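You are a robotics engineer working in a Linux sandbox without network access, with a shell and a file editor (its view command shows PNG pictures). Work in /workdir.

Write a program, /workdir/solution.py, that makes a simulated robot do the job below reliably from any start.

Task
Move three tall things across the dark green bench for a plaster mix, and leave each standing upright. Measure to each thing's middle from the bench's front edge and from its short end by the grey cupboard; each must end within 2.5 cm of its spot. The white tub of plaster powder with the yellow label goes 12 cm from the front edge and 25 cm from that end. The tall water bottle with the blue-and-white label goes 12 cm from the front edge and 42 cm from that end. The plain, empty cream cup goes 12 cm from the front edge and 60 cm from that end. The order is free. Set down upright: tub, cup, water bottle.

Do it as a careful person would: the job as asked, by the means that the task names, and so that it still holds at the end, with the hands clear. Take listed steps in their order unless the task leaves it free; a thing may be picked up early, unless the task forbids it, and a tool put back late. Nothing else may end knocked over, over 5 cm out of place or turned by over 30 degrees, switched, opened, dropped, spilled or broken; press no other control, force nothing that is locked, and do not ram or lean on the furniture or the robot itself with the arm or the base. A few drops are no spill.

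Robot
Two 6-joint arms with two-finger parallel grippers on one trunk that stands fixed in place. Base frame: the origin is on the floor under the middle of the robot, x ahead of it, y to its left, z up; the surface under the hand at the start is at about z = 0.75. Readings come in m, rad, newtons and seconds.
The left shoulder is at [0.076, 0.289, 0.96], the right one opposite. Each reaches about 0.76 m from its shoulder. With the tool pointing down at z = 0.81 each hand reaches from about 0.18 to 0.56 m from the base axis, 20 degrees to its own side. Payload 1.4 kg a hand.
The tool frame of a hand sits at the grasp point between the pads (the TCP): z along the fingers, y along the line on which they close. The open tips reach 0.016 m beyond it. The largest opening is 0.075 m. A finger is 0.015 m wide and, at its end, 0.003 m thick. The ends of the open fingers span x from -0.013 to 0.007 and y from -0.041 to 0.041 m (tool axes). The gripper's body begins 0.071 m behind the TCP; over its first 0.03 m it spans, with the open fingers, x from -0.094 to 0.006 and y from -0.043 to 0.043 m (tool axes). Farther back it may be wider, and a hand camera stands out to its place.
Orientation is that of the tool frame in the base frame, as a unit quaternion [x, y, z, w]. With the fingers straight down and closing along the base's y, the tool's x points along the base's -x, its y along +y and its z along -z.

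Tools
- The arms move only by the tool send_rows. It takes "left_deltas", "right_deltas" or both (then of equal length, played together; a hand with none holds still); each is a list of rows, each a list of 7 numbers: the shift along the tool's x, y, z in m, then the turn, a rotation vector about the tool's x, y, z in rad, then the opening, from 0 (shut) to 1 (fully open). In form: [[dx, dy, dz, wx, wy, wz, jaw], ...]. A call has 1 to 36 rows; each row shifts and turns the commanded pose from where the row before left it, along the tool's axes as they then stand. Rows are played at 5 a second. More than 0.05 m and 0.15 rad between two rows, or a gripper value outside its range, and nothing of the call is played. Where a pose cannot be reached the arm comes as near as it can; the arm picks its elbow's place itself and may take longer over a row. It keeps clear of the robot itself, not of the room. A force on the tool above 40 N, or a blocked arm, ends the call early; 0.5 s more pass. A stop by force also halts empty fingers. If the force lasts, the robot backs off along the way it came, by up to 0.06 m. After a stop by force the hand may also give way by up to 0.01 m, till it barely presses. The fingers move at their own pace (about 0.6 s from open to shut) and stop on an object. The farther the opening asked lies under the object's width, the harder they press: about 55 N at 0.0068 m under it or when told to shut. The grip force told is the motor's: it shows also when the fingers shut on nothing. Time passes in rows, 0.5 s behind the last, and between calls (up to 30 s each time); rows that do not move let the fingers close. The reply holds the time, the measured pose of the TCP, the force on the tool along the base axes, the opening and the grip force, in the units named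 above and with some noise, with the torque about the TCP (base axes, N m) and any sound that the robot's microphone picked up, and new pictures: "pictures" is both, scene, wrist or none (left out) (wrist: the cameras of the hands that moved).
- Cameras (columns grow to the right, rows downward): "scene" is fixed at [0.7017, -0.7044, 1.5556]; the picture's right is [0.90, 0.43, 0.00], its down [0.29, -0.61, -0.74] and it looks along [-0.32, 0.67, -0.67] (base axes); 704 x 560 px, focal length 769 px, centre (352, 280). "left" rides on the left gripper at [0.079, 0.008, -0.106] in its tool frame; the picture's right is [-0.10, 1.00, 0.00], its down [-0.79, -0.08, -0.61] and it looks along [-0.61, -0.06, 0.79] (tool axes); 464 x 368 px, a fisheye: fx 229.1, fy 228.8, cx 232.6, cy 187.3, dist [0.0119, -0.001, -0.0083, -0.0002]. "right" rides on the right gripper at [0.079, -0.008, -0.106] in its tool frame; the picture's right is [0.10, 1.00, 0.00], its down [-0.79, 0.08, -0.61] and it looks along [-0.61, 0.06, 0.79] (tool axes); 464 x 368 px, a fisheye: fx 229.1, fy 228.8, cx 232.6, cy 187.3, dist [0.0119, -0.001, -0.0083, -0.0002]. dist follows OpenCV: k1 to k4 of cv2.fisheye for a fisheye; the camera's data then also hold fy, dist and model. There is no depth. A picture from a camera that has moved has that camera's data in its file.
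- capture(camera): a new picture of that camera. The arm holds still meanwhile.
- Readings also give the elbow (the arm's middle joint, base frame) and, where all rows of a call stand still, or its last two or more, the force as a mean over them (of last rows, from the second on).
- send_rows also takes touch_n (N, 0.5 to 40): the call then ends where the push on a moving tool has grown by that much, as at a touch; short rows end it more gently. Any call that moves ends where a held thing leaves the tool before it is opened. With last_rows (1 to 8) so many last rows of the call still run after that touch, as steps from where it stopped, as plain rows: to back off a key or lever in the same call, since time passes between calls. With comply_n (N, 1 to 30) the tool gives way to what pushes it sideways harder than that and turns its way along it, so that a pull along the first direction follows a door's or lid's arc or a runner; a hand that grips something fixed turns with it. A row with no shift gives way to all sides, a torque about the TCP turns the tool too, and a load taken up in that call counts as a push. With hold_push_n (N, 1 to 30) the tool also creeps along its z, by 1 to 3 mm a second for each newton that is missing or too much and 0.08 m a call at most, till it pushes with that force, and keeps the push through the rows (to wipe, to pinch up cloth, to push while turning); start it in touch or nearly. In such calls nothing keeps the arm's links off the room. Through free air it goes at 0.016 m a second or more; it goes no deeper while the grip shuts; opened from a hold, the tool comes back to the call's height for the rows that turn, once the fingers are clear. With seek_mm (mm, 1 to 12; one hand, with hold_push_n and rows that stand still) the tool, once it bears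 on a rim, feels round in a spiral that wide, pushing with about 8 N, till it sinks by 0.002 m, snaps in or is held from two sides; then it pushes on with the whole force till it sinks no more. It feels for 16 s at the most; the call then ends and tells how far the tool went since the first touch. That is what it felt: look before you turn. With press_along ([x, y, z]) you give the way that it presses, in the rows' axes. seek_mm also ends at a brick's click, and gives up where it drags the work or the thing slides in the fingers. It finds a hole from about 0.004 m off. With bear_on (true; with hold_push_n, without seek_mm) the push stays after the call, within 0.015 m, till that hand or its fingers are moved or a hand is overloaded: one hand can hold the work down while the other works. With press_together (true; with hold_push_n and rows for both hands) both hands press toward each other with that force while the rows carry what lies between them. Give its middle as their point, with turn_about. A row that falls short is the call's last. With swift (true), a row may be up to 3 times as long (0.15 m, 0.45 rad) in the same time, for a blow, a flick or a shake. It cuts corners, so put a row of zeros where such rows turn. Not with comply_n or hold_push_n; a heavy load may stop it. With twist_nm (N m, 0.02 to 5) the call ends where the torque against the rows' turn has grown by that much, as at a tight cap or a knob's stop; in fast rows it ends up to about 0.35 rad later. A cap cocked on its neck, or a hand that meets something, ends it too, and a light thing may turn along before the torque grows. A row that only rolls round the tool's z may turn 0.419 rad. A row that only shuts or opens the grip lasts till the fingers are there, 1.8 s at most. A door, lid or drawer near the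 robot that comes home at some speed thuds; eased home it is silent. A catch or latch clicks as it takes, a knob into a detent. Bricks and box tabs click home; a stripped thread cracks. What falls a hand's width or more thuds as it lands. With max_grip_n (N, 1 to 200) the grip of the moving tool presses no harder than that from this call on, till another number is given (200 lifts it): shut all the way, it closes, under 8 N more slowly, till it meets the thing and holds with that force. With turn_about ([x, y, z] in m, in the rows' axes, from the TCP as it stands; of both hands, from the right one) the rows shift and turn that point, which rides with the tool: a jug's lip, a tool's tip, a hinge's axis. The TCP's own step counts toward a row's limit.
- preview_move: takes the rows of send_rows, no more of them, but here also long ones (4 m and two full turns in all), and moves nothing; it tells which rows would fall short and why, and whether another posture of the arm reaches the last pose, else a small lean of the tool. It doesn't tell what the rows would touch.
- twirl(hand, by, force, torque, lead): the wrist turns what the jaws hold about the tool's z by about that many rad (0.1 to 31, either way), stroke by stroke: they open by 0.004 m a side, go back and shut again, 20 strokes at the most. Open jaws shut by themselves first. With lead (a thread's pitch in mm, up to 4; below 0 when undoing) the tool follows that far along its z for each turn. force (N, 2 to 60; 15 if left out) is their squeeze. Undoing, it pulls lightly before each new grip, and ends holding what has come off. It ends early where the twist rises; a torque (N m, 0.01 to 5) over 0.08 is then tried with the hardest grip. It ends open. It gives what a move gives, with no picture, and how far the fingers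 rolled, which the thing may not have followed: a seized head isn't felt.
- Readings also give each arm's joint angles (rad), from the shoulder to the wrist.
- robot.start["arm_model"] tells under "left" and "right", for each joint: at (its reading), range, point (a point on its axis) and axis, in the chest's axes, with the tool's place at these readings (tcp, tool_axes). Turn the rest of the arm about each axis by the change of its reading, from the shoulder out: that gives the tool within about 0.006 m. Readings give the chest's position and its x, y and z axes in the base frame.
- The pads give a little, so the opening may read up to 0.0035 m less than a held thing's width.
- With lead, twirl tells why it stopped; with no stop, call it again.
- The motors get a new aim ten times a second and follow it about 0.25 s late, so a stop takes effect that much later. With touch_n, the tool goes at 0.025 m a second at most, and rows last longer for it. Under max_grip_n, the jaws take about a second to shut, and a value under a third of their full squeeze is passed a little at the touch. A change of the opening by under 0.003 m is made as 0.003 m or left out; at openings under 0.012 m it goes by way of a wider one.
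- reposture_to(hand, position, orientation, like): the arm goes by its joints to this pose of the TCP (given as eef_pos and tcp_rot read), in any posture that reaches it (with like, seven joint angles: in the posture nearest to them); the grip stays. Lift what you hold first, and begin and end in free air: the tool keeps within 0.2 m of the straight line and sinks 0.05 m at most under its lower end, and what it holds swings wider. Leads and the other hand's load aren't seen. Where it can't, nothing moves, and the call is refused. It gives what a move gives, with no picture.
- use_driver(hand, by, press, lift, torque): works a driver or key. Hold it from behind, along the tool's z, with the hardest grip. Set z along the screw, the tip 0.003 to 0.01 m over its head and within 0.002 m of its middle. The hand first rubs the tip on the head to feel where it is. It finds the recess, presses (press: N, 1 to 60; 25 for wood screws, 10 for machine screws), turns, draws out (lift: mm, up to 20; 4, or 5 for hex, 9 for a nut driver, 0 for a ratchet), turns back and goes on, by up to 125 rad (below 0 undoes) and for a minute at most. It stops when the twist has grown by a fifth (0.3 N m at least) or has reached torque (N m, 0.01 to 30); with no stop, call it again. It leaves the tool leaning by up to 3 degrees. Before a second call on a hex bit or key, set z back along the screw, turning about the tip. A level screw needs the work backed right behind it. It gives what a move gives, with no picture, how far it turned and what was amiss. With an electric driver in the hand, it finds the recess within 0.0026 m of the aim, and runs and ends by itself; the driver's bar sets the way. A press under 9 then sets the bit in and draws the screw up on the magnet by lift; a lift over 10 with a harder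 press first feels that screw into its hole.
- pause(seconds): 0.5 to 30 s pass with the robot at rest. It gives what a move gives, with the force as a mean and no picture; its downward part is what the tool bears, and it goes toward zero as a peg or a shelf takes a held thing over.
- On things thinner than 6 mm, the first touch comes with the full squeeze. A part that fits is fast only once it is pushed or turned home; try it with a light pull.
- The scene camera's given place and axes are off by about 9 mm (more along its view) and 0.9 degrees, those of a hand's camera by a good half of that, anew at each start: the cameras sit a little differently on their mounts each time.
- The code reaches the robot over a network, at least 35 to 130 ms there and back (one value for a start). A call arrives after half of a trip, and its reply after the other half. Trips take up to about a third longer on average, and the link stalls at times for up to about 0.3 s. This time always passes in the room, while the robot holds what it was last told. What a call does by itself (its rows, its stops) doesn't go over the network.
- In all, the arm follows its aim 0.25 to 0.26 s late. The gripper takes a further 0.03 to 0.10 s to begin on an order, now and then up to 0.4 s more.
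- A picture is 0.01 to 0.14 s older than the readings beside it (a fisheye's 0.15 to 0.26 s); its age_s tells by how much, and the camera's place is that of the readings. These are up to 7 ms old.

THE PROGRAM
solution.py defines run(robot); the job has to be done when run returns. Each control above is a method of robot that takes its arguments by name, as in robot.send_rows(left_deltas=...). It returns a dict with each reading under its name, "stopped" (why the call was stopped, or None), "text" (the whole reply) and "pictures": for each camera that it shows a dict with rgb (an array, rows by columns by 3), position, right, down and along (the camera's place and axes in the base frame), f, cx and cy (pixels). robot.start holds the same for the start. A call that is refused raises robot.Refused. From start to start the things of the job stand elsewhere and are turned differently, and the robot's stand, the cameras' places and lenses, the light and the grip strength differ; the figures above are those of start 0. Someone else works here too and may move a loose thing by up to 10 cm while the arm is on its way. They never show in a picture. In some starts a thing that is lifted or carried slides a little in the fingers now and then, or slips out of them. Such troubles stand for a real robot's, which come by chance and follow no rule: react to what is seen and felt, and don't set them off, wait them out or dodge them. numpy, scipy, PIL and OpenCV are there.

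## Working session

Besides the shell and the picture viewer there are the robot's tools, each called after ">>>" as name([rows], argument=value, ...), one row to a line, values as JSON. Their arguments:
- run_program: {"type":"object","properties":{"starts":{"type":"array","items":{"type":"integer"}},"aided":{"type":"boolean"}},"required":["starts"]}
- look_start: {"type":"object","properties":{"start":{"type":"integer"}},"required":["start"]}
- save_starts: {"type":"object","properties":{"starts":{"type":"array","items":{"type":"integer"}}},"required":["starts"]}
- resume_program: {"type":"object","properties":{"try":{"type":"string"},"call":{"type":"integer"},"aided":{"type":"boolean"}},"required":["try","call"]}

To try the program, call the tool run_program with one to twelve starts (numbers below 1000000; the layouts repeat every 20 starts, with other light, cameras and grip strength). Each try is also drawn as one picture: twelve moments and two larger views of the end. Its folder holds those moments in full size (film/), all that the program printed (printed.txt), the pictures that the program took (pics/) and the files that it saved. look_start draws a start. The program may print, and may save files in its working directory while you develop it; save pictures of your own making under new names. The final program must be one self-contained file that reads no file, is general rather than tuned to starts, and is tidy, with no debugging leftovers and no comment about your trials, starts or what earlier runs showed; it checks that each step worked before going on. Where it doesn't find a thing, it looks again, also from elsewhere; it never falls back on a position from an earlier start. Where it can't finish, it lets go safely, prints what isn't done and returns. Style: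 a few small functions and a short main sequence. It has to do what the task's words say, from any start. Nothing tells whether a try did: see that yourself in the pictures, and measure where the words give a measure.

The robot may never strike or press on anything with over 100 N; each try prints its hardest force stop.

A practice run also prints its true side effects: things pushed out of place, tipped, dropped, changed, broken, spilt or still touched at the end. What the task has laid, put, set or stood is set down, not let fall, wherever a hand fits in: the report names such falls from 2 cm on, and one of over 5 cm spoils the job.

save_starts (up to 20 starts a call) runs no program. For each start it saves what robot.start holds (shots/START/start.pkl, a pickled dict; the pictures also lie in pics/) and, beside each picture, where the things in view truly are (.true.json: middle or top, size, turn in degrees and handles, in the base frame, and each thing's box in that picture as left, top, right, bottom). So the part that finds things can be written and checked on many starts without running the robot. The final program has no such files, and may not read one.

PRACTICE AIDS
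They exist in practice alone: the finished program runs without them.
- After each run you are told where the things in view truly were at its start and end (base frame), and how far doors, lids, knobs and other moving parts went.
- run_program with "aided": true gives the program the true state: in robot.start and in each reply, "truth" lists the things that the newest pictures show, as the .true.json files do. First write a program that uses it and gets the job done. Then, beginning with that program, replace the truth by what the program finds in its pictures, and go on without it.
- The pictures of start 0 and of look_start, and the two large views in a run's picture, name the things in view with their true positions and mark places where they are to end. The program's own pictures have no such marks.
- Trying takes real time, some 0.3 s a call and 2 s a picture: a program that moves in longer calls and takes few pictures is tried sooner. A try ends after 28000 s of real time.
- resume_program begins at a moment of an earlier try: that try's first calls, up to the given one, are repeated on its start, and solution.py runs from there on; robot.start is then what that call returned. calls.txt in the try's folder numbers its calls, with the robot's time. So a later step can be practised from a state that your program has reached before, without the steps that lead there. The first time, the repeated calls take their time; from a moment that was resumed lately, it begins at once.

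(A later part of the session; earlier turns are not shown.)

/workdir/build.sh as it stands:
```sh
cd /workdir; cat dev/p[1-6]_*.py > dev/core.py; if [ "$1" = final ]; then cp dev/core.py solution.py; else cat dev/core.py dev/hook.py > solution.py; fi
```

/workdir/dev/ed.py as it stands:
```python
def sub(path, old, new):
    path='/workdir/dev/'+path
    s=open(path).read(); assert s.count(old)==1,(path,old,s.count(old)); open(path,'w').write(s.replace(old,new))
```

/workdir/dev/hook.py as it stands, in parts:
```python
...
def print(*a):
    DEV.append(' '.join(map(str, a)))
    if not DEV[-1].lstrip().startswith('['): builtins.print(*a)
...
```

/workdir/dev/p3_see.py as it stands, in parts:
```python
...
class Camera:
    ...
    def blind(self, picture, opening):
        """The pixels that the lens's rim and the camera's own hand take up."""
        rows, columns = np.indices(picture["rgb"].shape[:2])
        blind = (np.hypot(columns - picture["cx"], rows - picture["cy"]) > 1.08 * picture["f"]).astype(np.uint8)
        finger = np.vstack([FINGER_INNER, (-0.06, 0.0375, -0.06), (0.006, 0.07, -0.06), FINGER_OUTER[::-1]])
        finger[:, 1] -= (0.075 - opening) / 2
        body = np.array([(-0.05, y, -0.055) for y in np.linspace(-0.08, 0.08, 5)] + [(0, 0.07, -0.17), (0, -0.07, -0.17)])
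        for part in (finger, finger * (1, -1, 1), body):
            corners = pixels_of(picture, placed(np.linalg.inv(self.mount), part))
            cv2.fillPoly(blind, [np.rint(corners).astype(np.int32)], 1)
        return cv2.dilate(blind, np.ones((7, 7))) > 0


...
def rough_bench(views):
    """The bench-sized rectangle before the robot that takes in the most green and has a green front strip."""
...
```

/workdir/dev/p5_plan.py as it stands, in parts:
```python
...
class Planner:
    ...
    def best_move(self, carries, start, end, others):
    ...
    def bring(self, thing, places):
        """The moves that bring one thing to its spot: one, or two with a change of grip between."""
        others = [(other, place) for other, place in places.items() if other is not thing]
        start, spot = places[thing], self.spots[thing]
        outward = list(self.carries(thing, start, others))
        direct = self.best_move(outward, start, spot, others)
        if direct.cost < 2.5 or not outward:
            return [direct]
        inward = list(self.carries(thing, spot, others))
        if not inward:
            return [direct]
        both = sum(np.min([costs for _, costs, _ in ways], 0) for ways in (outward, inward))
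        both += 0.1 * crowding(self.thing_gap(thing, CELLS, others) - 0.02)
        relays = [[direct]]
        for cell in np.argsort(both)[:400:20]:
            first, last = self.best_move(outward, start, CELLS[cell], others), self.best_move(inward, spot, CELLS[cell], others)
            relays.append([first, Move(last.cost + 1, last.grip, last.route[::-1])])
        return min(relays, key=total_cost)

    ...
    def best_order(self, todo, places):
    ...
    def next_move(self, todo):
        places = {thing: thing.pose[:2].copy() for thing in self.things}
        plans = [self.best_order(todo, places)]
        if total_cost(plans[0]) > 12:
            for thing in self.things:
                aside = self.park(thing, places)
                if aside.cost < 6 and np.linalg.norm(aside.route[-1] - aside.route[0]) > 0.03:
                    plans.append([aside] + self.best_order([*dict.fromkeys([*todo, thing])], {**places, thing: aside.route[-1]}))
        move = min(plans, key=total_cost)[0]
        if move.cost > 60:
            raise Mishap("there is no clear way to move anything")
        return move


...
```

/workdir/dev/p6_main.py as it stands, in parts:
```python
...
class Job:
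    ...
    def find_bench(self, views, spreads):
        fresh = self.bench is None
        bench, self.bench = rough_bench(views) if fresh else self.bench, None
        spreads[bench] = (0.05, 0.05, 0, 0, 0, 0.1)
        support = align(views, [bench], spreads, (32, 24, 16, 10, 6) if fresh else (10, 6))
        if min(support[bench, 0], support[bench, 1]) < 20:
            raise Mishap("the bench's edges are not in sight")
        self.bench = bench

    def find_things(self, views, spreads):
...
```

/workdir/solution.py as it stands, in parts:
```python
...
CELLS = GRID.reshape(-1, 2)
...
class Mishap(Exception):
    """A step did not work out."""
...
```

```bash
cd /workdir && sed -n 318,642p solution.py
```

```text
    def project(self, points, frame=np.eye(4)):
        return pixels_of(self.picture, placed(np.linalg.inv(self.frame()) @ frame, points))

    def colour_at(self, colour, points):
        return sample(self.maps[colour], self.project(points))

    def trace(self, colour, outline, frame, reach):
        """Seek the outline within reach pixels across it: its points, where they show, and its normals."""
        pixels, along, inward = self.project(outline, frame)
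        normals = (along - pixels)[:, ::-1] * (1, -1)
        normals /= np.linalg.norm(normals, axis=1, keepdims=True) + 1e-12
        normals *= -np.sign(np.sum((inward - pixels) * normals, 1))[:, None]
        offsets = np.arange(-reach - 3, reach + 3.1, 0.5)
        across = pixels[:, None] + offsets[:, None] * normals[:, None]
        rgb, offsets = sample(self.maps["rgb"], across), offsets[6:-6]
        if colour == "line":
            light, bench = np.log(rgb[..., 1] + 1), sample(self.maps["bench"], across)
            dip = 12 * (np.minimum(light[:, :-12], light[:, 12:]) - light[:, 6:-6])
            step, sharpness = np.minimum(dip, 1.5) * np.minimum(bench[:, :-12], bench[:, 12:]), np.maximum(dip, 0)
        else:
            amount = sample(self.maps[colour], across)
            step, sharpness = amount[:, :-12] - amount[:, 12:], np.linalg.norm(rgb[:, 7:-5] - rgb[:, 5:-7], axis=2)
        step = np.nan_to_num(step)
        best = np.argmax(cv2.blur(step, (7, 1)) - 0.1 * (offsets / reach) ** 2, 1)
        found = step[np.arange(len(best)), best] > 0.35
        weights = (abs(offsets - offsets[best, None]) <= 2.5) * np.nan_to_num(sharpness) ** 4 + 1e-12
        edge = pixels + normals * (weights @ offsets / weights.sum(1))[:, None]
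        return outline[0, found], edge[found], normals[found]


def align(views, bodies, spreads, reaches):
    """Adjust the poses in spreads (owner: how far each part may be off) till the bodies' outlines lie
    on the edges in the views. Returns how many points bear out each (body, number of its outline)."""
    free = {owner: np.flatnonzero(spread) for owner, spread in spreads.items()}
    scale = np.concatenate([np.asarray(spreads[owner])[parts] for owner, parts in free.items()])
    values = np.concatenate([owner.pose[parts] for owner, parts in free.items()])
    expected = np.concatenate([owner.pose[parts] * (owner in bodies) for owner, parts in free.items()])

    def adopt(values):
        for owner, parts in free.items():
            owner.pose[parts], values = values[:len(parts)], values[len(parts):]

    def misses(view, body, points, edge, normals):
        return np.sum((view.project(points, frame_of(body.pose)) - edge) * normals, 1)

    def strain(values, traces, slack):
        adopt(values)
        miss = np.concatenate([misses(*pair, *found) for pair, found in traces.items()]) / slack
        return np.r_[np.sign(miss) * np.sqrt(np.log1p(miss ** 2)), (values - expected) / scale]

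    def trace_all(view, body, reach):
        frame = frame_of(body.pose)
        eye = (np.linalg.inv(frame) @ view.frame())[:3, 3]
        return [view.trace(colour, outline, frame, reach) for colour, outline in body.outlines(eye)]

    for reach in reaches:
        traces = {pair: [np.concatenate(part) for part in zip(*trace_all(*pair, reach))]
                  for pair in product(views, bodies)}
        values = least_squares(strain, values, x_scale=0.01, max_nfev=7, args=(traces, reach / 5)).x
        adopt(values)
    support = {}
    for view, body in product(views, bodies):
        for number, found in enumerate(trace_all(view, body, reaches[-1])):
            support[body, number] = support.get((body, number), 0) + np.sum(abs(misses(view, body, *found)) < 1.2)
    return support


def sight(thing, view, frame, spread):
    """The thing's frame as one view shows it, given that it is within about spread of this one."""
    (colour, (points, _, inward)), = thing.outlines((np.linalg.inv(frame) @ view.frame())[:3, 3])
    steps = np.array(list(product(np.linspace(-1.6, 1.6, 17), repeat=3)))
    shifts = steps * spread[:3]
    inside, outside = (view.colour_at(colour, placed(frame, points + depth * (inward - points)) + shifts[:, None])
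                       for depth in (8, -8))
    contrast = np.nan_to_num(inside - outside).mean(1) - 0.02 * np.sum(steps ** 2, 1)
    seen = replace(thing, pose=pose_of(shifted(frame, shifts[contrast.argmax()])))
    support = align([view], [seen], {seen: spread}, (10, 6, 4))
    astray = np.any(abs(seen.pose[:3] - frame[:3, 3]) > 2 * np.array(spread[:3]) + 0.001)
    if astray or support[seen, 0] <= 3 * np.count_nonzero(spread):
        raise Mishap(f"the {thing.name} is not where it was")
    return frame_of(seen.pose)


def rough_bench(views):
    """The bench-sized rectangle before the robot that takes in the most green and has a green front strip."""
    step, edge = 0.02, -1.8
    plane = np.stack(np.meshgrid(*[np.arange(edge, -edge, step)] * 2), -1)
    seen = np.array([ramp(view.colour_at("bench", at_height(plane, BENCH_Z)), 0.7, 0.95) for view in views])
    near = np.linalg.norm(plane, axis=-1) < 1.2
    green, other = near * np.nansum(seen, 0), near * np.nansum(1 - seen, 0)
    facing = (plane[..., 0] < -0.1) & (plane[..., 0] > -1.3) & (plane[..., 1] > 0)

    def covered(image, turned, size):
        image = np.nan_to_num(sample(image, (turned - edge) / step))
        return cv2.boxFilter(image, -1, [round(side / step) for side in size], anchor=(0, 0),
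                             normalize=False, borderType=cv2.BORDER_CONSTANT)

    fits = []
    for yaw in np.radians(np.arange(-178, 0, 2)):
        turned = plane @ frame_of((0, 0, 0, 0, 0, yaw))[:2, :2].T
        score = facing * (covered(green, turned, BENCH_SIZE) - covered(other, turned, BOARD))
        fits.append((score.max(), *turned.reshape(-1, 2)[score.argmax()], BENCH_Z, 0, 0, yaw))
    return Bench(np.array(max(fits)[1:]))


def likeness(thing, views):
    """For each cell, how much the views look as if the thing stood there."""
    total = 0
    for view in views:
        score = 0
        for colour, weight, radius, low, high in thing.marks:
            angles = 2.4 * np.arange(20)
            ring = np.c_[radius * np.cos(angles), radius * np.sin(angles), np.linspace(low, high, 20)]
            score += weight * np.nan_to_num(view.colour_at(colour, at_height(CELLS, BENCH_Z)[:, None] + ring)).mean(1)
        score = np.maximum(score, -0.5).reshape(GRID.shape[:2])
        total += score + ndimage.maximum_filter(score, 3)
    return total.ravel() / 2


def likeliest_pose(thing, views, allowed):
    """Of the few places whose colours suit the thing best, the one where its outline shows best too."""
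    score, fits = np.where(allowed, likeness(thing, views), 0), []
    for _ in range(3):
        cell = score.argmax()
        guess = replace(thing, pose=np.r_[CELLS[cell], BENCH_Z, 0, 0, 0])
        support = align(views, [guess], {guess: (0.02, 0.02, 0, 0, 0, 0)}, (10, 6, 4))
        fits.append((score[cell] * support[guess, 0], guess.pose))
        score[np.linalg.norm(CELLS - CELLS[cell], axis=1) < 0.06] = 0
    return max(fits, key=lambda fit: fit[0])[1]


def behind(things, view, points):
    """Whether the view's lines of sight through these points meet one of the things."""
    eye, met = view.frame()[:3, 3], np.zeros(points.shape[:-1], bool)
    slope = (points - eye)[..., :2] / (points - eye)[..., 2:]
    for thing in things:
        foot = eye[:2] + slope * (thing.pose[2] - eye[2]) - thing.pose[:2]
        rise = np.clip(-np.sum(foot * slope, -1) / np.sum(slope ** 2, -1), 0, thing.height)
        met |= np.linalg.norm(foot + slope * rise[..., None], axis=-1) < thing.radius + 0.012
    return met


def bare_cells(views, height=0.0, colour="bench", but_behind=()):
    points = at_height(GRID, BENCH_Z + height)
    return np.any([(view.colour_at(colour, points) > 0.6) & ~behind(but_behind, view, points) for view in views], 0)


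def cluttered_cells(views, things):
    """Cells that no view shows as bare, unless one of the job's things accounts for that."""
    clutter = np.zeros(GRID.shape[:2], bool)
    for height in (0, 0.06):
        points = at_height(GRID, BENCH_Z + height)
        covered = [(view.colour_at("bench", points) < 0.4) & ~behind(things, view, points) for view in views]
        clutter |= np.any(covered, 0) & ~bare_cells(views, height)
    return ndimage.binary_opening(clutter, np.ones((2, 2)))


# ---------------------------------------------------------------- moving

class Arm:
    """One arm. Frames are the tool's true ones: the reading, corrected by what its camera has shown."""

    def __init__(self, robot, hand):
        self.robot, self.hand, self.reading, self.jaw = robot, hand, robot.start, 1.0
        self.base = np.array([0.06, 0.3 * SIDES[hand]])
        self.camera = Camera(hand, robot.start["pictures"][hand], self.told_frame())

    def told_frame(self):
        turn = Rotation.from_quat(self.reading[f"{self.hand}_tcp_rot"]).as_rotvec()
        return frame_of(np.r_[self.reading[f"{self.hand}_eef_pos"], turn])

    def frame(self):
        return self.told_frame() @ frame_of(self.camera.pose)

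    def opening(self):
        return self.reading[f"{self.hand}_opening"]

    def holds(self):
        return self.jaw == 0 and self.opening() > 0.0015

    def reaches(self, frames):
        """Whether the arm gets to these frames with its elbow and wrist short of their ends."""
        frames = frames @ np.linalg.inv(frame_of(self.camera.pose))
        fingers = frames[..., :3, 2]
        wrist = (frames @ (-0.044, 0, -0.1663, 1))[..., :3] - (*self.base, 0.96)
        out = np.hypot(wrist[..., 0], wrist[..., 1])
        pitch = np.arctan2(-fingers[..., 2], np.sum(fingers[..., :2] * wrist[..., :2], -1) / out)
        ahead, up = out - 0.02 - 0.074 * np.cos(pitch), wrist[..., 2] + 0.074 * np.sin(pitch)
        span = np.hypot(ahead, up)
        bend = np.arccos(np.clip((0.2522 ** 2 + span ** 2 - 0.264 ** 2) / (2 * 0.2522 * span), -1, 1))
        wrist_angle = pitch + np.arctan2(up, ahead) - bend - 0.24
        return (span > 0.11) & (span < 0.506) & (abs(wrist_angle) < 1.46) & (wrist[..., 0] > 0.03)

    def overhead(self, frame):
        """The frame raised till the whole hand clears the things, and drawn back into reach."""
        lowest = np.min(placed(frame, HAND_BALLS[:, :3])[:, 2] - HAND_BALLS[:, 3])
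        raised = shifted(frame, (0, 0, max(TRAVEL_Z - lowest, 0)))
        back = np.r_[self.base - frame[:2, 3], 0]
        options = np.array([shifted(raised, share * back) for share in np.arange(0, 0.3, 0.01)])
        return options[np.argmax(self.reaches(options))]

    def send(self, rows, **options):
        for first in range(0, len(rows), 36):
            deltas = [[*map(float, row), self.jaw] for row in rows[first:first + 36]]
            try:
                self.reading = self.robot.send_rows(**{f"{self.hand}_deltas": deltas}, pictures="none", **options)
            except self.robot.Refused as refusal:
                raise Mishap(f"the {self.hand} arm refused to move: {refusal}") from refusal
            if self.reading["stopped"]:
                raise Mishap(f"the {self.hand} arm stopped: {self.reading['stopped']}")

    def move(self, *targets, step=0.035):
        """Go through these frames in straight lines, by at most step a row."""
        rows, now = [], self.told_frame()
        for target in targets:
            target = target @ np.linalg.inv(frame_of(self.camera.pose))
            shift, turn = np.split(pose_of(np.linalg.inv(now) @ target), 2)
            count = int(max(np.linalg.norm(shift) / step, np.linalg.norm(turn) / 0.1)) + 1
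            for done in range(count):
                rows.append(np.r_[Rotation.from_rotvec(-turn * done / count).apply(shift), turn] / count)
            now = target
        self.send(rows + [np.zeros(6)] * 2)
        if self.off(targets[-1]) > 0.035:
            raise Mishap(f"the {self.hand} hand did not get where it was sent")

    def off(self, target):
        return np.linalg.norm(self.frame()[:3, 3] - target[:3, 3])

    def settle(self, target, within):
        """Make up for sag and friction till the tool is at the target."""
        for _ in range(6):
            if self.off(target) < within:
                return
            self.move(target, step=0.012)
        if self.off(target) > within + 0.008:
            raise Mishap(f"the {self.hand} hand stays {self.off(target):.3f} m off its aim")

    def set_jaw(self, jaw, rows=3):
        self.jaw = jaw
        self.send(np.zeros((rows, 6)))

    def lookout(self, name):
        *position, heading, tilt = LOOKOUTS[name][self.hand]
        return tool_frames(position, np.radians(heading), np.radians(tilt))

    def look(self):
        return View(self.camera, self.robot.capture(camera=self.hand)["pictures"][self.hand], self.opening())


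# ---------------------------------------------------------------- planning

@dataclass
class Grip:
    """A way to hold a thing: the hand points away from its arm's base, turned by swing."""
    thing: Thing
    arm: Arm
    tilt: float
    swing: float
    side: int

    def frames(self, feet):
        """The tool's frames for the thing upright with its foot at these points."""
        aside, height, lean = self.thing.grip
        ahead = 0.026 * (self.tilt - 0.52) * abs(self.side)  # puts the pads' middle on the rim
        heading = np.arctan2(*(feet[..., :2] - self.arm.base).T[::-1]) + self.swing
        offset = (ahead + 1j * self.side * aside) * np.exp(1j * heading)
        positions = feet + at_height(np.stack([offset.real, offset.imag], -1), height)
        return tool_frames(positions, heading, self.tilt, -self.side * lean)


@dataclass
class Move:
    cost: float
    grip: Grip
    route: np.ndarray


def crowding(gap):
    """The cost per metre of passing with this much room."""
    return np.exp(np.minimum((0.03 - gap) / 0.006, 12))


def grid_links():
    index = np.arange(len(CELLS)).reshape(GRID.shape[:2])
    pairs = [(index[:-1], index[1:]), (index[:, :-1], index[:, 1:]),
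             (index[:-1, :-1], index[1:, 1:]), (index[:-1, 1:], index[1:, :-1])]
    first, second = (np.concatenate([cells.ravel() for cells in ends]) for ends in zip(*pairs))
    return first, second, np.linalg.norm(CELLS[first] - CELLS[second], axis=1)


class Planner:
    """Finds the order, grips and routes that keep the things and the hand furthest from everything."""

    def __init__(self, job):
        self.arms, self.bench, self.things, self.failed = job.arms, job.bench, job.things, job.failed
        self.links, clutter = grid_links(), job.clutter & (job.bench.inside(GRID) > 0.025)
        self.from_clutter = ndimage.distance_transform_edt(~clutter).ravel() * CELL - CELL / 2
        self.spots = {thing: job.bench.point(thing.spot) for thing in job.things}

    def thing_gap(self, thing, xy, others):
        gaps = [self.from_clutter[cell_at(xy)], self.bench.away_from(SHELF, xy), self.bench.inside(xy) + 0.01]
        gaps += [np.linalg.norm(xy - place, axis=-1) - other.radius for other, place in others]
        return np.min(gaps, 0) - thing.radius

    def hand_gap(self, arm, frames, others):
        balls = HAND_BALLS[:, :3] @ frames[:, :3, :3].transpose(0, 2, 1) + frames[:, None, :3, 3]
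        forearm = balls[:, -1:] + np.array([[0.2], [0.4]]) * ((*arm.base, 1.1) - balls[:, -1:])
        balls, radii = np.concatenate([balls, forearm], 1), np.r_[HAND_BALLS[:, 3], 0.04, 0.04]
        xy, z = balls[..., :2], balls[..., 2]

        def to_column(distance, above):
            return np.hypot(np.maximum(distance, 0), np.maximum(above, 0))

        idle = next(other for other in self.arms if other is not arm).lookout("rest")
        gaps = [z - BENCH_Z, self.bench.away_from(SHELF, xy), to_column(xy[..., 0] - 0.14, z - 0.92),
                to_column(self.from_clutter[cell_at(xy)], z - CLUTTER_TOP),
                np.linalg.norm(balls - placed(idle, np.array((-0.03, 0, -0.09))), axis=-1) - 0.12]
        gaps += [to_column(np.linalg.norm(xy - place, axis=-1) - other.radius, z - BENCH_Z - other.height)
                 for other, place in others]
        return (np.min(gaps, 0) - radii).min(1)

    def descent_cost(self, grip, xy, others):
        """The cost of the hand's way between overhead and its grip on the thing at xy."""
        frame = grip.frames(at_height(xy, BENCH_Z))
```

```bash
cd /workdir && awk 'length>120{print FILENAME": "FNR": "length}' dev/p[1-6]_*.py; python3 -m pyflakes solution.py 2>&1 | head; cat dev/ed.py; cat dev/hook.py
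```

```text
dev/p3_see.py: 85: 122
dev/p5_plan.py: 134: 128
dev/p5_plan.py: 165: 129
python3.13: No module named pyflakes
def sub(path, old, new):
    path='/workdir/dev/'+path
    s=open(path).read(); assert s.count(old)==1,(path,old,s.count(old)); open(path,'w').write(s.replace(old,new))


# ================================================================ development only
import pickle, time, traceback
np.set_printoptions(precision=4, suppress=True, linewidth=220)
import builtins
DEV = []
def print(*a):
    DEV.append(' '.join(map(str, a)))
    if not DEV[-1].lstrip().startswith('['): builtins.print(*a)
class Recorder:
    def __init__(s, robot):
        s.robot, s.start, s.Refused, s.log, s.truth = robot, robot.start, getattr(robot, 'Refused', Exception), [('start', {}, robot.start)], {}
        s.note(robot.start)
    def note(s, r):
        for t in r.get('truth', []) or []: s.truth[t['name']] = t
    def __getattr__(s, name):
        def call(**kw):
            r = getattr(s.robot, name)(**kw); s.log.append((name, kw, r)); s.note(r)
            odd = [l for l in r['text'].split('\n') if name != 'capture' and l != r['stopped'] and not l.startswith(('time_s', 'left_', 'right_', 'chest', 'left joints', 'right joints'))]
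            if odd or r['stopped']: print(f'   [{len(s.log)-1}] !!', r['stopped'], odd)
            return r
        return call
REC = None
NAMES = {'tub': 'plaster tub', 'cup': 'instrument cup', 'bottle': 'water bottle'}
def say(*a): print(f'[{len(REC.log)-1}]', *a)
def tru(thing):
    t = REC.truth.get(NAMES[thing.name])
    return None if t is None else np.r_[t['centre'][:2], t['foot_top_z'][0]]
def wrap(owner, name, after):
    f = owner[name] if isinstance(owner, dict) else getattr(owner, name)
    def g(*a, **k):
        t = time.process_time(); r = f(*a, **k); after(r, time.process_time() - t, *a); return r
    owner.__setitem__(name, g) if isinstance(owner, dict) else setattr(owner, name, g)
def mm(v): return np.round(np.asarray(v) * 1000, 1).tolist()
def after_survey(r, dt, job):
    say(f'survey {dt:.1f}s bench', job.bench.pose[:2], np.degrees(job.bench.pose[5]).round(1), [(t.name, mm(job.bench.measure(t.pose[:2])), None if tru(t) is None else mm(t.pose[:2] - tru(t)[:2])) for t in job.things])
wrap(Job, 'survey', after_survey)
wrap(Planner, 'next_move', lambda m, dt, *a: say(f'plan {dt:.1f}s', m.grip.thing.name, m.grip.arm.hand, 'tilt', np.degrees(m.grip.tilt).round(), 'swing', np.degrees(m.grip.swing).round(), 'side', m.grip.side, 'cost', round(m.cost, 2), m.route[0], m.route[-1], len(m.route)))
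G = globals()
LAST = {}
wrap(G, 'align', lambda r, dt, *a: LAST.update(s=[int(v) for v in r.values()]))
def state(g):
    t = REC.truth.get(NAMES[g.thing.name], {}); a = g.arm
    return f"tcp {a.frame()[:3,3]} open {a.opening()} F {a.reading[a.hand+'_ft_force']} gf {a.reading[a.hand+'_grasp_force']} true {tru(g.thing)} tilt {t.get('tilt')}"
wrap(G, 'sight', lambda r, dt, t, view, f, *a: say('  sight', r[:3,3], 'd', mm(r[:3,3] - f[:3,3]), LAST['s'], 'true', tru(t), REC.truth.get(NAMES[t.name], {}).get('tilt'), 'open', LAST['g'].arm.opening()))
wrap(G, 'pick_up', lambda r, dt, job, g, *a: say('  picked', state(g), 'err', mm(r[1])))
wrap(G, 'carry', lambda r, dt, job, l, *a: say('  carried', state(l.grip), 'foot', l.frame()[:3,3]))
wrap(Planner, 'next_move', lambda m, dt, *a: LAST.update(g=m.grip))
wrap(Arm, 'set_jaw', lambda r, dt, arm, jaw, *a: jaw and say('  opened', state(LAST['g'])))
_run = run
def run(robot):
    global REC
    REC = Recorder(robot)
    try: _run(REC)
    finally:
        if hasattr(robot, 'Refused'): pickle.dump(REC.log, open('log.pkl', 'wb')); open('dev.txt', 'w').write('\n'.join(DEV) + '\n')
```

```bash
cd /workdir && PYTHONPATH=dev python3 - <<'E'
from ed import sub
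sub('p3_see.py','''        body = np.array([(-0.05, y, -0.055) for y in np.linspace(-0.08, 0.08, 5)] + [(0, 0.07, -0.17), (0, -0.07, -0.17)])
''','''        palm = [(-0.05, y, -0.055) for y in np.linspace(-0.08, 0.08, 5)]
        body = np.array(palm + [(0, 0.07, -0.17), (0, -0.07, -0.17)])
''')
sub('p5_plan.py','''            first, last = self.best_move(outward, start, CELLS[cell], others), self.best_move(inward, spot, CELLS[cell], others)
''','''            first = self.best_move(outward, start, CELLS[cell], others)
            last = self.best_move(inward, spot, CELLS[cell], others)
''')
sub('p5_plan.py','''                    plans.append([aside] + self.best_order([*dict.fromkeys([*todo, thing])], {**places, thing: aside.route[-1]}))
''','''                    then_todo = todo if thing in todo else [*todo, thing]
                    plans.append([aside] + self.best_order(then_todo, {**places, thing: aside.route[-1]}))
''')
sub('p6_main.py','''        bench, self.bench = rough_bench(views) if fresh else self.bench, None
''','''        bench = rough_bench(views) if fresh else self.bench
''')
sub('p6_main.py','''        if min(support[bench, 0], support[bench, 1]) < 20:
            raise Mishap("the bench's edges are not in sight")
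        self.bench = bench
''','''        self.bench = bench if min(support[bench, 0], support[bench, 1]) >= 20 else None
        if self.bench is None:
            raise Mishap("the bench's edges are not in sight")
''')
E
sh build.sh final; python3 - <<'E'
import ast,re,collections
s=open('/workdir/solution.py').read()
t=ast.parse(s)
names=set()
for n in ast.walk(t):
    if isinstance(n,(ast.FunctionDef,ast.ClassDef)): names.add(n.name)
    if isinstance(n,(ast.Import,ast.ImportFrom)): names|={(a.asname or a.name) for a in n.names}
    if isinstance(n,ast.Name) and isinstance(n.ctx,ast.Store): names.add(n.id)
    if isinstance(n,ast.arg): names.add(n.arg)
    if isinstance(n,ast.Attribute) and isinstance(n.ctx,ast.Store): names.add(n.attr)
for n in sorted(names):
    if len(re.findall(r'\b'+n+r'\b',s))<2: print('once:',n)
print(max(map(len,s.split('\n'))))
import solution
E
```

```text
once: run
118
```

>>> run_program(starts=[21,23,25,28,20,22,24,26,27,29,30,31], aided=false)

```text
start 21: the program ran to its end; ended at 223 s after 174 calls; force stops 0; side effects: none; picture: runs/016_start21/film.png
truly, at the start (base frame, m): plaster tub middle [0.462, -0.13, 0.795], turned -142.0 degrees; workbench top [0.595, -0.34, 0.75], turned -90.0 degrees; instrument cup middle [0.368, 0.021, 0.798], turned -134.0 degrees; water bottle middle [0.609, -0.041, 0.856], turned -19.0 degrees; green mixing bowl middle [0.537, 0.11, 0.788], turned -90.0 degrees; kitchen scale tare button middle [0.501, 0.225, 0.769], slid to -0.0 (shut 0.0, open 0.002); lid middle [0.609, -0.041, 0.96], turned -19.0 degrees; articulator upper arm middle [0.658, 0.16, 0.804], turned to -0.0 degrees (shut 0.0, open 115.0); kitchen scale middle [0.587, 0.28, 0.759], turned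 -90.0 degrees; brass hinge articulator middle [0.672, 0.16, 0.785], turned -90.0 degrees; water beaker middle [0.697, 0.08, 0.798], turned -90.0 degrees
truly, at the end (base frame, m): plaster tub middle [0.347, 0.142, 0.795], turned -109.0 degrees; workbench top [0.595, -0.34, 0.75], turned -90.0 degrees; instrument cup middle [0.345, -0.2, 0.798], turned -159.0 degrees; water bottle middle [0.348, -0.025, 0.856], turned 0.0 degrees; lid middle [0.348, -0.025, 0.96], turned 0.0 degrees; kitchen scale tare button middle [0.501, 0.225, 0.769], slid to -0.0 (shut 0.0, open 0.002); kitchen scale middle [0.587, 0.28, 0.759], turned -90.0 degrees
truly, parts that move: kitchen scale tare button slides from 0 (shut) to 2 (open) mm: -0 at the start, -0 to -0 on the way, -0 at the end; articulator upper arm turns from 0 (shut) to 115 (open) degrees: -0 at the start, -0 to -0 on the way, -0 at the end; top bench drawer unit drawer slides from 0 (shut) to 495 (open) mm: 0 at the start, 0 to 0 on the way, 0 at the end; second bench drawer unit drawer slides from 0 (shut) to 495 (open) mm: 0 at the start, 0 to 0 on the way, 0 at the end
The tub stands 0.8 cm from its spot.
The bottle stands 0.4 cm from its spot.
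The cup stands 0.4 cm from its spot.

start 23: the program ran to its end; ended at 228 s after 184 calls; force stops 0; side effects: none; picture: runs/016_start23/film.png
truly, at the start (base frame, m): plaster tub middle [0.564, -0.181, 0.795], turned -116.0 degrees; workbench top [0.595, -0.29, 0.75], turned -90.0 degrees; instrument cup middle [0.471, -0.004, 0.798], turned 137.0 degrees; water bottle middle [0.663, -0.024, 0.856], turned 9.0 degrees; lid middle [0.663, -0.024, 0.96], turned 9.0 degrees; green mixing bowl middle [0.632, 0.16, 0.788], turned -90.0 degrees; top bench drawer unit drawer middle [0.499, 0.15, 0.636], slid to 0.0 (shut 0.0, open 0.495); black phone middle [0.713, -0.38, 0.829], turned -46.0 degrees; kitchen scale tare button middle [0.596, 0.275, 0.769], slid to -0.0 (shut 0.0, open 0.002)
truly, at the end (base frame, m): plaster tub middle [0.348, 0.198, 0.795], turned -77.0 degrees; workbench top [0.595, -0.29, 0.75], turned -90.0 degrees; instrument cup middle [0.349, -0.152, 0.798], turned 130.0 degrees; water bottle middle [0.353, 0.033, 0.856], turned 34.0 degrees; lid middle [0.353, 0.033, 0.96], turned 34.0 degrees
truly, parts that move: top bench drawer unit drawer slides from 0 (shut) to 495 (open) mm: 0 at the start, 0 to 0 on the way, 0 at the end; kitchen scale tare button slides from 0 (shut) to 2 (open) mm: -0 at the start, -0 to -0 on the way, -0 at the end; articulator upper arm turns from 0 (shut) to 115 (open) degrees: -0 at the start, -0 to -0 on the way, -0 at the end; second bench drawer unit drawer slides from 0 (shut) to 495 (open) mm: 0 at the start, 0 to 0 on the way, 0 at the end
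The tub stands 0.2 cm from its spot.
The bottle stands 0.5 cm from its spot.
The cup stands 0.3 cm from its spot.

start 25: the program ran to its end; ended at 235 s after 180 calls; force stops 0; side effects: none; picture: runs/016_start25/film.png
truly, at the start (base frame, m): plaster tub middle [0.355, -0.259, 0.795], turned 172.0 degrees; workbench top [0.595, -0.39, 0.75], turned -90.0 degrees; instrument cup middle [0.355, -0.125, 0.798], turned -78.0 degrees; water bottle middle [0.644, -0.097, 0.856], turned -56.0 degrees; green mixing bowl middle [0.497, 0.06, 0.788], turned -90.0 degrees; kitchen scale tare button middle [0.461, 0.175, 0.769], slid to -0.0 (shut 0.0, open 0.002); lid middle [0.644, -0.097, 0.96], turned -56.0 degrees; articulator upper arm middle [0.618, 0.11, 0.804], turned to -0.0 degrees (shut 0.0, open 115.0); top bench drawer unit drawer middle [0.499, 0.05, 0.636], slid to 0.0 (shut 0.0, open 0.495); kitchen scale middle [0.547, 0.23, 0.759], turned -90.0 degrees; brass hinge articulator middle [0.632, 0.11, 0.785], turned -90.0 degrees; water beaker middle [0.657, 0.03, 0.798], turned -90.0 degrees
truly, at the end (base frame, m): plaster tub middle [0.35, 0.107, 0.795], turned -139.0 degrees; workbench top [0.595, -0.39, 0.75], turned -90.0 degrees; instrument cup middle [0.348, -0.251, 0.798], turned -94.0 degrees; water bottle middle [0.354, -0.061, 0.856], turned -37.0 degrees; lid middle [0.354, -0.061, 0.96], turned -37.0 degrees; kitchen scale tare button middle [0.461, 0.175, 0.769], slid to -0.0 (shut 0.0, open 0.002); kitchen scale middle [0.547, 0.23, 0.759], turned -90.0 degrees
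truly, parts that move: kitchen scale tare button slides from 0 (shut) to 2 (open) mm: -0 at the start, -0 to -0 on the way, -0 at the end; articulator upper arm turns from 0 (shut) to 115 (open) degrees: -0 at the start, -0 to -0 on the way, -0 at the end; top bench drawer unit drawer slides from 0 (shut) to 495 (open) mm: 0 at the start, 0 to 0 on the way, 0 at the end; second bench drawer unit drawer slides from 0 (shut) to 495 (open) mm: 0 at the start, 0 to 0 on the way, 0 at the end
The tub stands 0.7 cm from its spot.
The bottle stands 1.0 cm from its spot.
The cup stands 0.3 cm from its spot.

start 28: the program ran to its end; ended at 267 s after 195 calls; force stops 0; side effects: none; picture: runs/016_start28/film.png
truly, at the start (base frame, m): plaster tub middle [0.44, -0.365, 0.795], turned -34.0 degrees; workbench top [0.545, -0.39, 0.75], turned -90.0 degrees; instrument cup middle [0.293, -0.128, 0.798], turned 144.0 degrees; water bottle middle [0.478, -0.137, 0.856], turned -78.0 degrees; lid middle [0.478, -0.137, 0.96], turned -78.0 degrees; green mixing bowl middle [0.474, 0.06, 0.788], turned -90.0 degrees; kitchen scale tare button middle [0.438, 0.175, 0.769], slid to -0.0 (shut 0.0, open 0.002); articulator upper arm middle [0.595, 0.11, 0.804], turned to -0.0 degrees (shut 0.0, open 115.0); kitchen scale middle [0.524, 0.23, 0.759], turned -90.0 degrees; brass hinge articulator middle [0.609, 0.11, 0.785], turned -90.0 degrees; water beaker middle [0.634, 0.03, 0.798], turned -90.0 degrees
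truly, at the end (base frame, m): plaster tub middle [0.304, 0.099, 0.795], turned 35.0 degrees; workbench top [0.545, -0.39, 0.75], turned -90.0 degrees; instrument cup middle [0.298, -0.243, 0.798], turned 120.0 degrees; water bottle middle [0.302, -0.073, 0.856], turned -55.0 degrees; lid middle [0.302, -0.073, 0.96], turned -55.0 degrees; kitchen scale tare button middle [0.438, 0.175, 0.769], slid to -0.0 (shut 0.0, open 0.002); kitchen scale middle [0.524, 0.23, 0.759], turned -90.0 degrees
truly, parts that move: kitchen scale tare button slides from 0 (shut) to 2 (open) mm: -0 at the start, -0 to -0 on the way, -0 at the end; articulator upper arm turns from 0 (shut) to 115 (open) degrees: -0 at the start, -0 to -0 on the way, -0 at the end
Starting over: something on the bench seems to have been moved.
Giving up: there is no clear way to move anything.
The tub stands 0.5 cm from its spot.
The bottle stands 0.7 cm from its spot.
Not done: the cup is not known to stand on its spot.

start 20: the program ran to its end; ended at 231 s after 185 calls; force stops 0; side effects: none; picture: runs/016_start20/film.png
truly, at the start (base frame, m): plaster tub middle [0.532, -0.231, 0.795], turned -90.0 degrees; workbench top [0.595, -0.29, 0.75], turned -90.0 degrees; instrument cup middle [0.314, 0.052, 0.798], turned 36.0 degrees; water bottle middle [0.675, -0.009, 0.856], turned 168.0 degrees; green mixing bowl middle [0.53, 0.16, 0.788], turned -90.0 degrees; kitchen scale tare button middle [0.494, 0.275, 0.769], slid to -0.0 (shut 0.0, open 0.002); top bench drawer unit drawer middle [0.499, 0.15, 0.636], slid to 0.0 (shut 0.0, open 0.495); articulator upper arm middle [0.651, 0.21, 0.804], turned to -0.0 degrees (shut 0.0, open 115.0); kitchen scale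 middle [0.58, 0.33, 0.759], turned -90.0 degrees; lid middle [0.675, -0.009, 0.96], turned 168.0 degrees; brass hinge articulator middle [0.665, 0.21, 0.785], turned -90.0 degrees; water beaker middle [0.69, 0.13, 0.798], turned -90.0 degrees; yellow note middle [0.692, -0.532, 1.027], turned -90.0 degrees
truly, at the end (base frame, m): plaster tub middle [0.349, 0.206, 0.795], turned -36.0 degrees; workbench top [0.595, -0.29, 0.75], turned -90.0 degrees; instrument cup middle [0.35, -0.15, 0.798], turned 9.0 degrees; water bottle middle [0.355, 0.038, 0.856], turned 152.0 degrees; lid middle [0.355, 0.038, 0.96], turned 152.0 degrees; kitchen scale tare button middle [0.494, 0.275, 0.769], slid to -0.0 (shut 0.0, open 0.002); kitchen scale middle [0.58, 0.33, 0.759], turned -90.0 degrees; green mixing bowl middle [0.53, 0.16, 0.788], turned -90.0 degrees
truly, parts that move: kitchen scale tare button slides from 0 (shut) to 2 (open) mm: -0 at the start, -0 to -0 on the way, -0 at the end; top bench drawer unit drawer slides from 0 (shut) to 495 (open) mm: 0 at the start, 0 to 0 on the way, 0 at the end; articulator upper arm turns from 0 (shut) to 115 (open) degrees: -0 at the start, -0 to -0 on the way, -0 at the end; second bench drawer unit drawer slides from 0 (shut) to 495 (open) mm: 0 at the start, 0 to 0 on the way, 0 at the end
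The tub stands 0.7 cm from its spot.
The bottle stands 1.1 cm from its spot.
The cup stands 0.1 cm from its spot.

start 22: the program ran to its end; ended at 278 s after 219 calls; force stops 0; side effects: none; picture: runs/016_start22/film.png
truly, at the start (base frame, m): plaster tub middle [0.622, -0.078, 0.795], turned -3.0 degrees; workbench top [0.645, -0.29, 0.75], turned -90.0 degrees; instrument cup middle [0.51, 0.028, 0.798], turned -86.0 degrees; water bottle middle [0.743, -0.039, 0.856], turned 26.0 degrees
truly, at the end (base frame, m): plaster tub middle [0.399, 0.196, 0.795], turned 38.0 degrees; workbench top [0.645, -0.29, 0.75], turned -90.0 degrees; instrument cup middle [0.396, -0.15, 0.798], turned -82.0 degrees; water bottle middle [0.404, 0.033, 0.856], turned 49.0 degrees; lid middle [0.404, 0.033, 0.96], turned 49.0 degrees
truly, parts that move: kitchen scale tare button slides from 0 (shut) to 2 (open) mm: -0 at the start, -0 to -0 on the way, -0 at the end; top bench drawer unit drawer slides from 0 (shut) to 495 (open) mm: 0 at the start, 0 to 0 on the way, 0 at the end; articulator upper arm turns from 0 (shut) to 115 (open) degrees: -0 at the start, -0 to -0 on the way, -0 at the end; second bench drawer unit drawer slides from 0 (shut) to 495 (open) mm: 0 at the start, 0 to 0 on the way, 0 at the end
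Starting over: the cup is not where it was.
The tub stands 0.4 cm from its spot.
The bottle stands 0.6 cm from its spot.
The cup stands 0.4 cm from its spot.

start 24: the program ran to its end; ended at 221 s after 169 calls; force stops 0; side effects: none; picture: runs/016_start24/film.png
truly, at the start (base frame, m): plaster tub middle [0.426, -0.168, 0.795], turned 3.0 degrees; workbench top [0.595, -0.34, 0.75], turned -90.0 degrees; instrument cup middle [0.311, -0.058, 0.798], turned -60.0 degrees; water bottle middle [0.565, -0.014, 0.856], turned -128.0 degrees; lid middle [0.565, -0.014, 0.96], turned -128.0 degrees; green mixing bowl middle [0.508, 0.11, 0.788], turned -90.0 degrees; kitchen scale tare button middle [0.472, 0.225, 0.769], slid to -0.0 (shut 0.0, open 0.002); articulator upper arm middle [0.629, 0.16, 0.804], turned to -0.0 degrees (shut 0.0, open 115.0); kitchen scale middle [0.558, 0.28, 0.759], turned -90.0 degrees; brass hinge articulator middle [0.643, 0.16, 0.785], turned -90.0 degrees; water beaker middle [0.668, 0.08, 0.798], turned -90.0 degrees
truly, at the end (base frame, m): plaster tub middle [0.347, 0.146, 0.795], turned 41.0 degrees; workbench top [0.595, -0.34, 0.75], turned -90.0 degrees; instrument cup middle [0.349, -0.198, 0.798], turned -87.0 degrees; water bottle middle [0.353, -0.021, 0.856], turned -114.0 degrees; lid middle [0.353, -0.021, 0.96], turned -114.0 degrees; kitchen scale tare button middle [0.472, 0.225, 0.769], slid to -0.0 (shut 0.0, open 0.002); kitchen scale middle [0.558, 0.28, 0.759], turned -90.0 degrees; green mixing bowl middle [0.508, 0.11, 0.788], turned -90.0 degrees
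truly, parts that move: kitchen scale tare button slides from 0 (shut) to 2 (open) mm: -0 at the start, -0 to -0 on the way, -0 at the end; articulator upper arm turns from 0 (shut) to 115 (open) degrees: -0 at the start, -0 to -0 on the way, -0 at the end; top bench drawer unit drawer slides from 0 (shut) to 495 (open) mm: 0 at the start, 0 to 0 on the way, 0 at the end; second bench drawer unit drawer slides from 0 (shut) to 495 (open) mm: 0 at the start, 0 to 0 on the way, 0 at the end
Giving up: there is no clear way to move anything.
The tub stands 0.5 cm from its spot.
The bottle stands 0.6 cm from its spot.
Not done: the cup is not known to stand on its spot.

start 26: the program ran to its end; ended at 236 s after 185 calls; force stops 0; side effects: none; picture: runs/016_start26/film.png
truly, at the start (base frame, m): plaster tub middle [0.515, -0.1, 0.795], turned 146.0 degrees; workbench top [0.595, -0.34, 0.75], turned -90.0 degrees; instrument cup middle [0.412, 0.024, 0.798], turned -1.0 degrees; water bottle middle [0.715, -0.017, 0.856], turned -165.0 degrees; green mixing bowl middle [0.58, 0.153, 0.788], turned -90.0 degrees; kitchen scale tare button middle [0.544, 0.268, 0.769], slid to -0.0 (shut 0.0, open 0.002); lid middle [0.715, -0.017, 0.96], turned -165.0 degrees; articulator upper arm middle [0.701, 0.203, 0.804], turned to -0.0 degrees (shut 0.0, open 115.0); kitchen scale middle [0.63, 0.323, 0.759], turned -90.0 degrees; brass hinge articulator middle [0.715, 0.203, 0.785], turned -90.0 degrees
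truly, at the end (base frame, m): plaster tub middle [0.347, 0.148, 0.795], turned -175.0 degrees; workbench top [0.595, -0.34, 0.75], turned -90.0 degrees; instrument cup middle [0.348, -0.2, 0.798], turned -28.0 degrees; water bottle middle [0.349, -0.021, 0.856], turned -145.0 degrees; lid middle [0.349, -0.021, 0.96], turned -145.0 degrees; kitchen scale tare button middle [0.544, 0.268, 0.769], slid to -0.0 (shut 0.0, open 0.002)
truly, parts that move: kitchen scale tare button slides from 0 (shut) to 2 (open) mm: -0 at the start, -0 to -0 on the way, -0 at the end; articulator upper arm turns from 0 (shut) to 115 (open) degrees: -0 at the start, -0 to -0 on the way, -0 at the end; top bench drawer unit drawer slides from 0 (shut) to 495 (open) mm: 0 at the start, 0 to 0 on the way, 0 at the end; second bench drawer unit drawer slides from 0 (shut) to 495 (open) mm: 0 at the start, 0 to 0 on the way, 0 at the end
The tub stands 0.3 cm from its spot.
The bottle stands 0.2 cm from its spot.
The cup stands 0.2 cm from its spot.

start 27: the program ran to its end; ended at 357 s after 268 calls; force stops 0; side effects: none; picture: runs/016_start27/film.png
truly, at the start (base frame, m): plaster tub middle [0.571, -0.212, 0.795], turned -97.0 degrees; workbench top [0.595, -0.39, 0.75], turned -90.0 degrees; instrument cup middle [0.513, -0.061, 0.798], turned -64.0 degrees; water bottle middle [0.72, -0.121, 0.856], turned 78.0 degrees; top bench drawer unit drawer middle [0.499, 0.05, 0.636], slid to 0.0 (shut 0.0, open 0.495); kitchen scale tare button middle [0.6, 0.175, 0.769], slid to -0.0 (shut 0.0, open 0.002); green mixing bowl middle [0.636, 0.06, 0.788], turned -90.0 degrees; lid middle [0.72, -0.121, 0.96], turned 78.0 degrees
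truly, at the end (base frame, m): plaster tub middle [0.352, 0.096, 0.795], turned -49.0 degrees; workbench top [0.595, -0.39, 0.75], turned -90.0 degrees; instrument cup middle [0.349, -0.244, 0.798], turned -90.0 degrees; water bottle middle [0.361, -0.062, 0.856], turned 102.0 degrees; lid middle [0.361, -0.062, 0.96], turned 102.0 degrees
truly, parts that move: top bench drawer unit drawer slides from 0 (shut) to 495 (open) mm: 0 at the start, 0 to 0 on the way, 0 at the end; kitchen scale tare button slides from 0 (shut) to 2 (open) mm: -0 at the start, -0 to -0 on the way, -0 at the end; articulator upper arm turns from 0 (shut) to 115 (open) degrees: -0 at the start, -0 to -0 on the way, -0 at the end; second bench drawer unit drawer slides from 0 (shut) to 495 (open) mm: 0 at the start, 0 to 0 on the way, 0 at the end; third bench drawer unit drawer slides from 0 (shut) to 495 (open) mm: 0 at the start, 0 to 0 on the way, 0 at the end
Starting over: the cup has slid in the fingers.
Starting over: the tub has slid in the fingers.
The tub stands 0.6 cm from its spot.
The bottle stands 1.4 cm from its spot.
The cup stands 0.2 cm from its spot.

start 29: the program ran to its end; ended at 249 s after 185 calls; force stops 0; side effects: none; picture: runs/016_start29/film.png
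truly, at the start (base frame, m): plaster tub middle [0.536, -0.193, 0.795], turned -32.0 degrees; workbench top [0.645, -0.34, 0.75], turned -90.0 degrees; instrument cup middle [0.374, 0.036, 0.798], turned -86.0 degrees; water bottle middle [0.69, -0.051, 0.856], turned -24.0 degrees; kitchen scale tare button middle [0.547, 0.225, 0.769], slid to -0.0 (shut 0.0, open 0.002); green mixing bowl middle [0.583, 0.11, 0.788], turned -90.0 degrees; top bench drawer unit drawer middle [0.549, 0.1, 0.636], slid to 0.0 (shut 0.0, open 0.495); kitchen scale middle [0.633, 0.28, 0.759], turned -90.0 degrees; lid middle [0.69, -0.051, 0.96], turned -24.0 degrees; articulator upper arm middle [0.704, 0.16, 0.804], turned to -0.0 degrees (shut 0.0, open 115.0); brass hinge articulator middle [0.718, 0.16, 0.785], turned -90.0 degrees
truly, at the end (base frame, m): plaster tub middle [0.405, 0.139, 0.795], turned 5.0 degrees; workbench top [0.645, -0.34, 0.75], turned -90.0 degrees; instrument cup middle [0.396, -0.196, 0.798], turned -113.0 degrees; water bottle middle [0.405, -0.019, 0.856], turned -6.0 degrees; lid middle [0.405, -0.019, 0.96], turned -6.0 degrees; kitchen scale tare button middle [0.547, 0.225, 0.769], slid to -0.0 (shut 0.0, open 0.002)
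truly, parts that move: kitchen scale tare button slides from 0 (shut) to 2 (open) mm: -0 at the start, -0 to -0 on the way, -0 at the end; top bench drawer unit drawer slides from 0 (shut) to 495 (open) mm: 0 at the start, 0 to 0 on the way, 0 at the end; articulator upper arm turns from 0 (shut) to 115 (open) degrees: -0 at the start, -0 to -0 on the way, -0 at the end; second bench drawer unit drawer slides from 0 (shut) to 495 (open) mm: 0 at the start, 0 to 0 on the way, 0 at the end
The tub stands 1.3 cm from its spot.
The bottle stands 0.6 cm from its spot.
The cup stands 0.5 cm from its spot.

start 30: the program ran to its end; ended at 222 s after 185 calls; force stops 0; side effects: none; picture: runs/016_start30/film.png
truly, at the start (base frame, m): plaster tub middle [0.669, -0.255, 0.795], turned 71.0 degrees; workbench top [0.595, -0.34, 0.75], turned -90.0 degrees; instrument cup middle [0.455, -0.073, 0.798], turned -134.0 degrees; water bottle middle [0.669, -0.074, 0.856], turned -77.0 degrees; lid middle [0.669, -0.074, 0.96], turned -77.0 degrees; top bench drawer unit drawer middle [0.499, 0.1, 0.636], slid to 0.0 (shut 0.0, open 0.495); green mixing bowl middle [0.646, 0.11, 0.788], turned -90.0 degrees
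truly, at the end (base frame, m): plaster tub middle [0.358, 0.146, 0.795], turned 137.0 degrees; workbench top [0.595, -0.34, 0.75], turned -90.0 degrees; instrument cup middle [0.346, -0.195, 0.798], turned -145.0 degrees; water bottle middle [0.355, -0.015, 0.856], turned -53.0 degrees; lid middle [0.355, -0.015, 0.96], turned -53.0 degrees
truly, parts that move: top bench drawer unit drawer slides from 0 (shut) to 495 (open) mm: 0 at the start, 0 to 0 on the way, 0 at the end; kitchen scale tare button slides from 0 (shut) to 2 (open) mm: -0 at the start, -0 to -0 on the way, -0 at the end; articulator upper arm turns from 0 (shut) to 115 (open) degrees: -0 at the start, -0 to -0 on the way, -0 at the end; second bench drawer unit drawer slides from 0 (shut) to 495 (open) mm: 0 at the start, 0 to 0 on the way, 0 at the end
The tub stands 1.1 cm from its spot.
The bottle stands 0.8 cm from its spot.
The cup stands 0.4 cm from its spot.

start 31: the program ran to its end; ended at 244 s after 197 calls; force stops 0; side effects: none; picture: runs/016_start31/film.png
truly, at the start (base frame, m): plaster tub middle [0.712, -0.216, 0.795], turned -127.0 degrees; workbench top [0.645, -0.34, 0.75], turned -90.0 degrees; instrument cup middle [0.496, -0.014, 0.798], turned -23.0 degrees; water bottle middle [0.716, -0.009, 0.856], turned -27.0 degrees; lid middle [0.716, -0.009, 0.96], turned -27.0 degrees
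truly, at the end (base frame, m): plaster tub middle [0.399, 0.138, 0.795], turned -59.0 degrees; workbench top [0.645, -0.34, 0.75], turned -90.0 degrees; instrument cup middle [0.396, -0.197, 0.798], turned -35.0 degrees; water bottle middle [0.406, -0.015, 0.856], turned -11.0 degrees; lid middle [0.406, -0.015, 0.96], turned -11.0 degrees; kitchen scale tare button middle [0.594, 0.273, 0.769], slid to -0.0 (shut 0.0, open 0.002)
truly, parts that move: kitchen scale tare button slides from 0 (shut) to 2 (open) mm: -0 at the start, -0 to -0 on the way, -0 at the end; articulator upper arm turns from 0 (shut) to 115 (open) degrees: -0 at the start, -0 to -0 on the way, -0 at the end; top bench drawer unit drawer slides from 0 (shut) to 495 (open) mm: 0 at the start, 0 to 0 on the way, 0 at the end; second bench drawer unit drawer slides from 0 (shut) to 495 (open) mm: 0 at the start, 0 to 0 on the way, 0 at the end
The tub stands 1.2 cm from its spot.
The bottle stands 0.7 cm from its spot.
The cup stands 0.4 cm from its spot.
```

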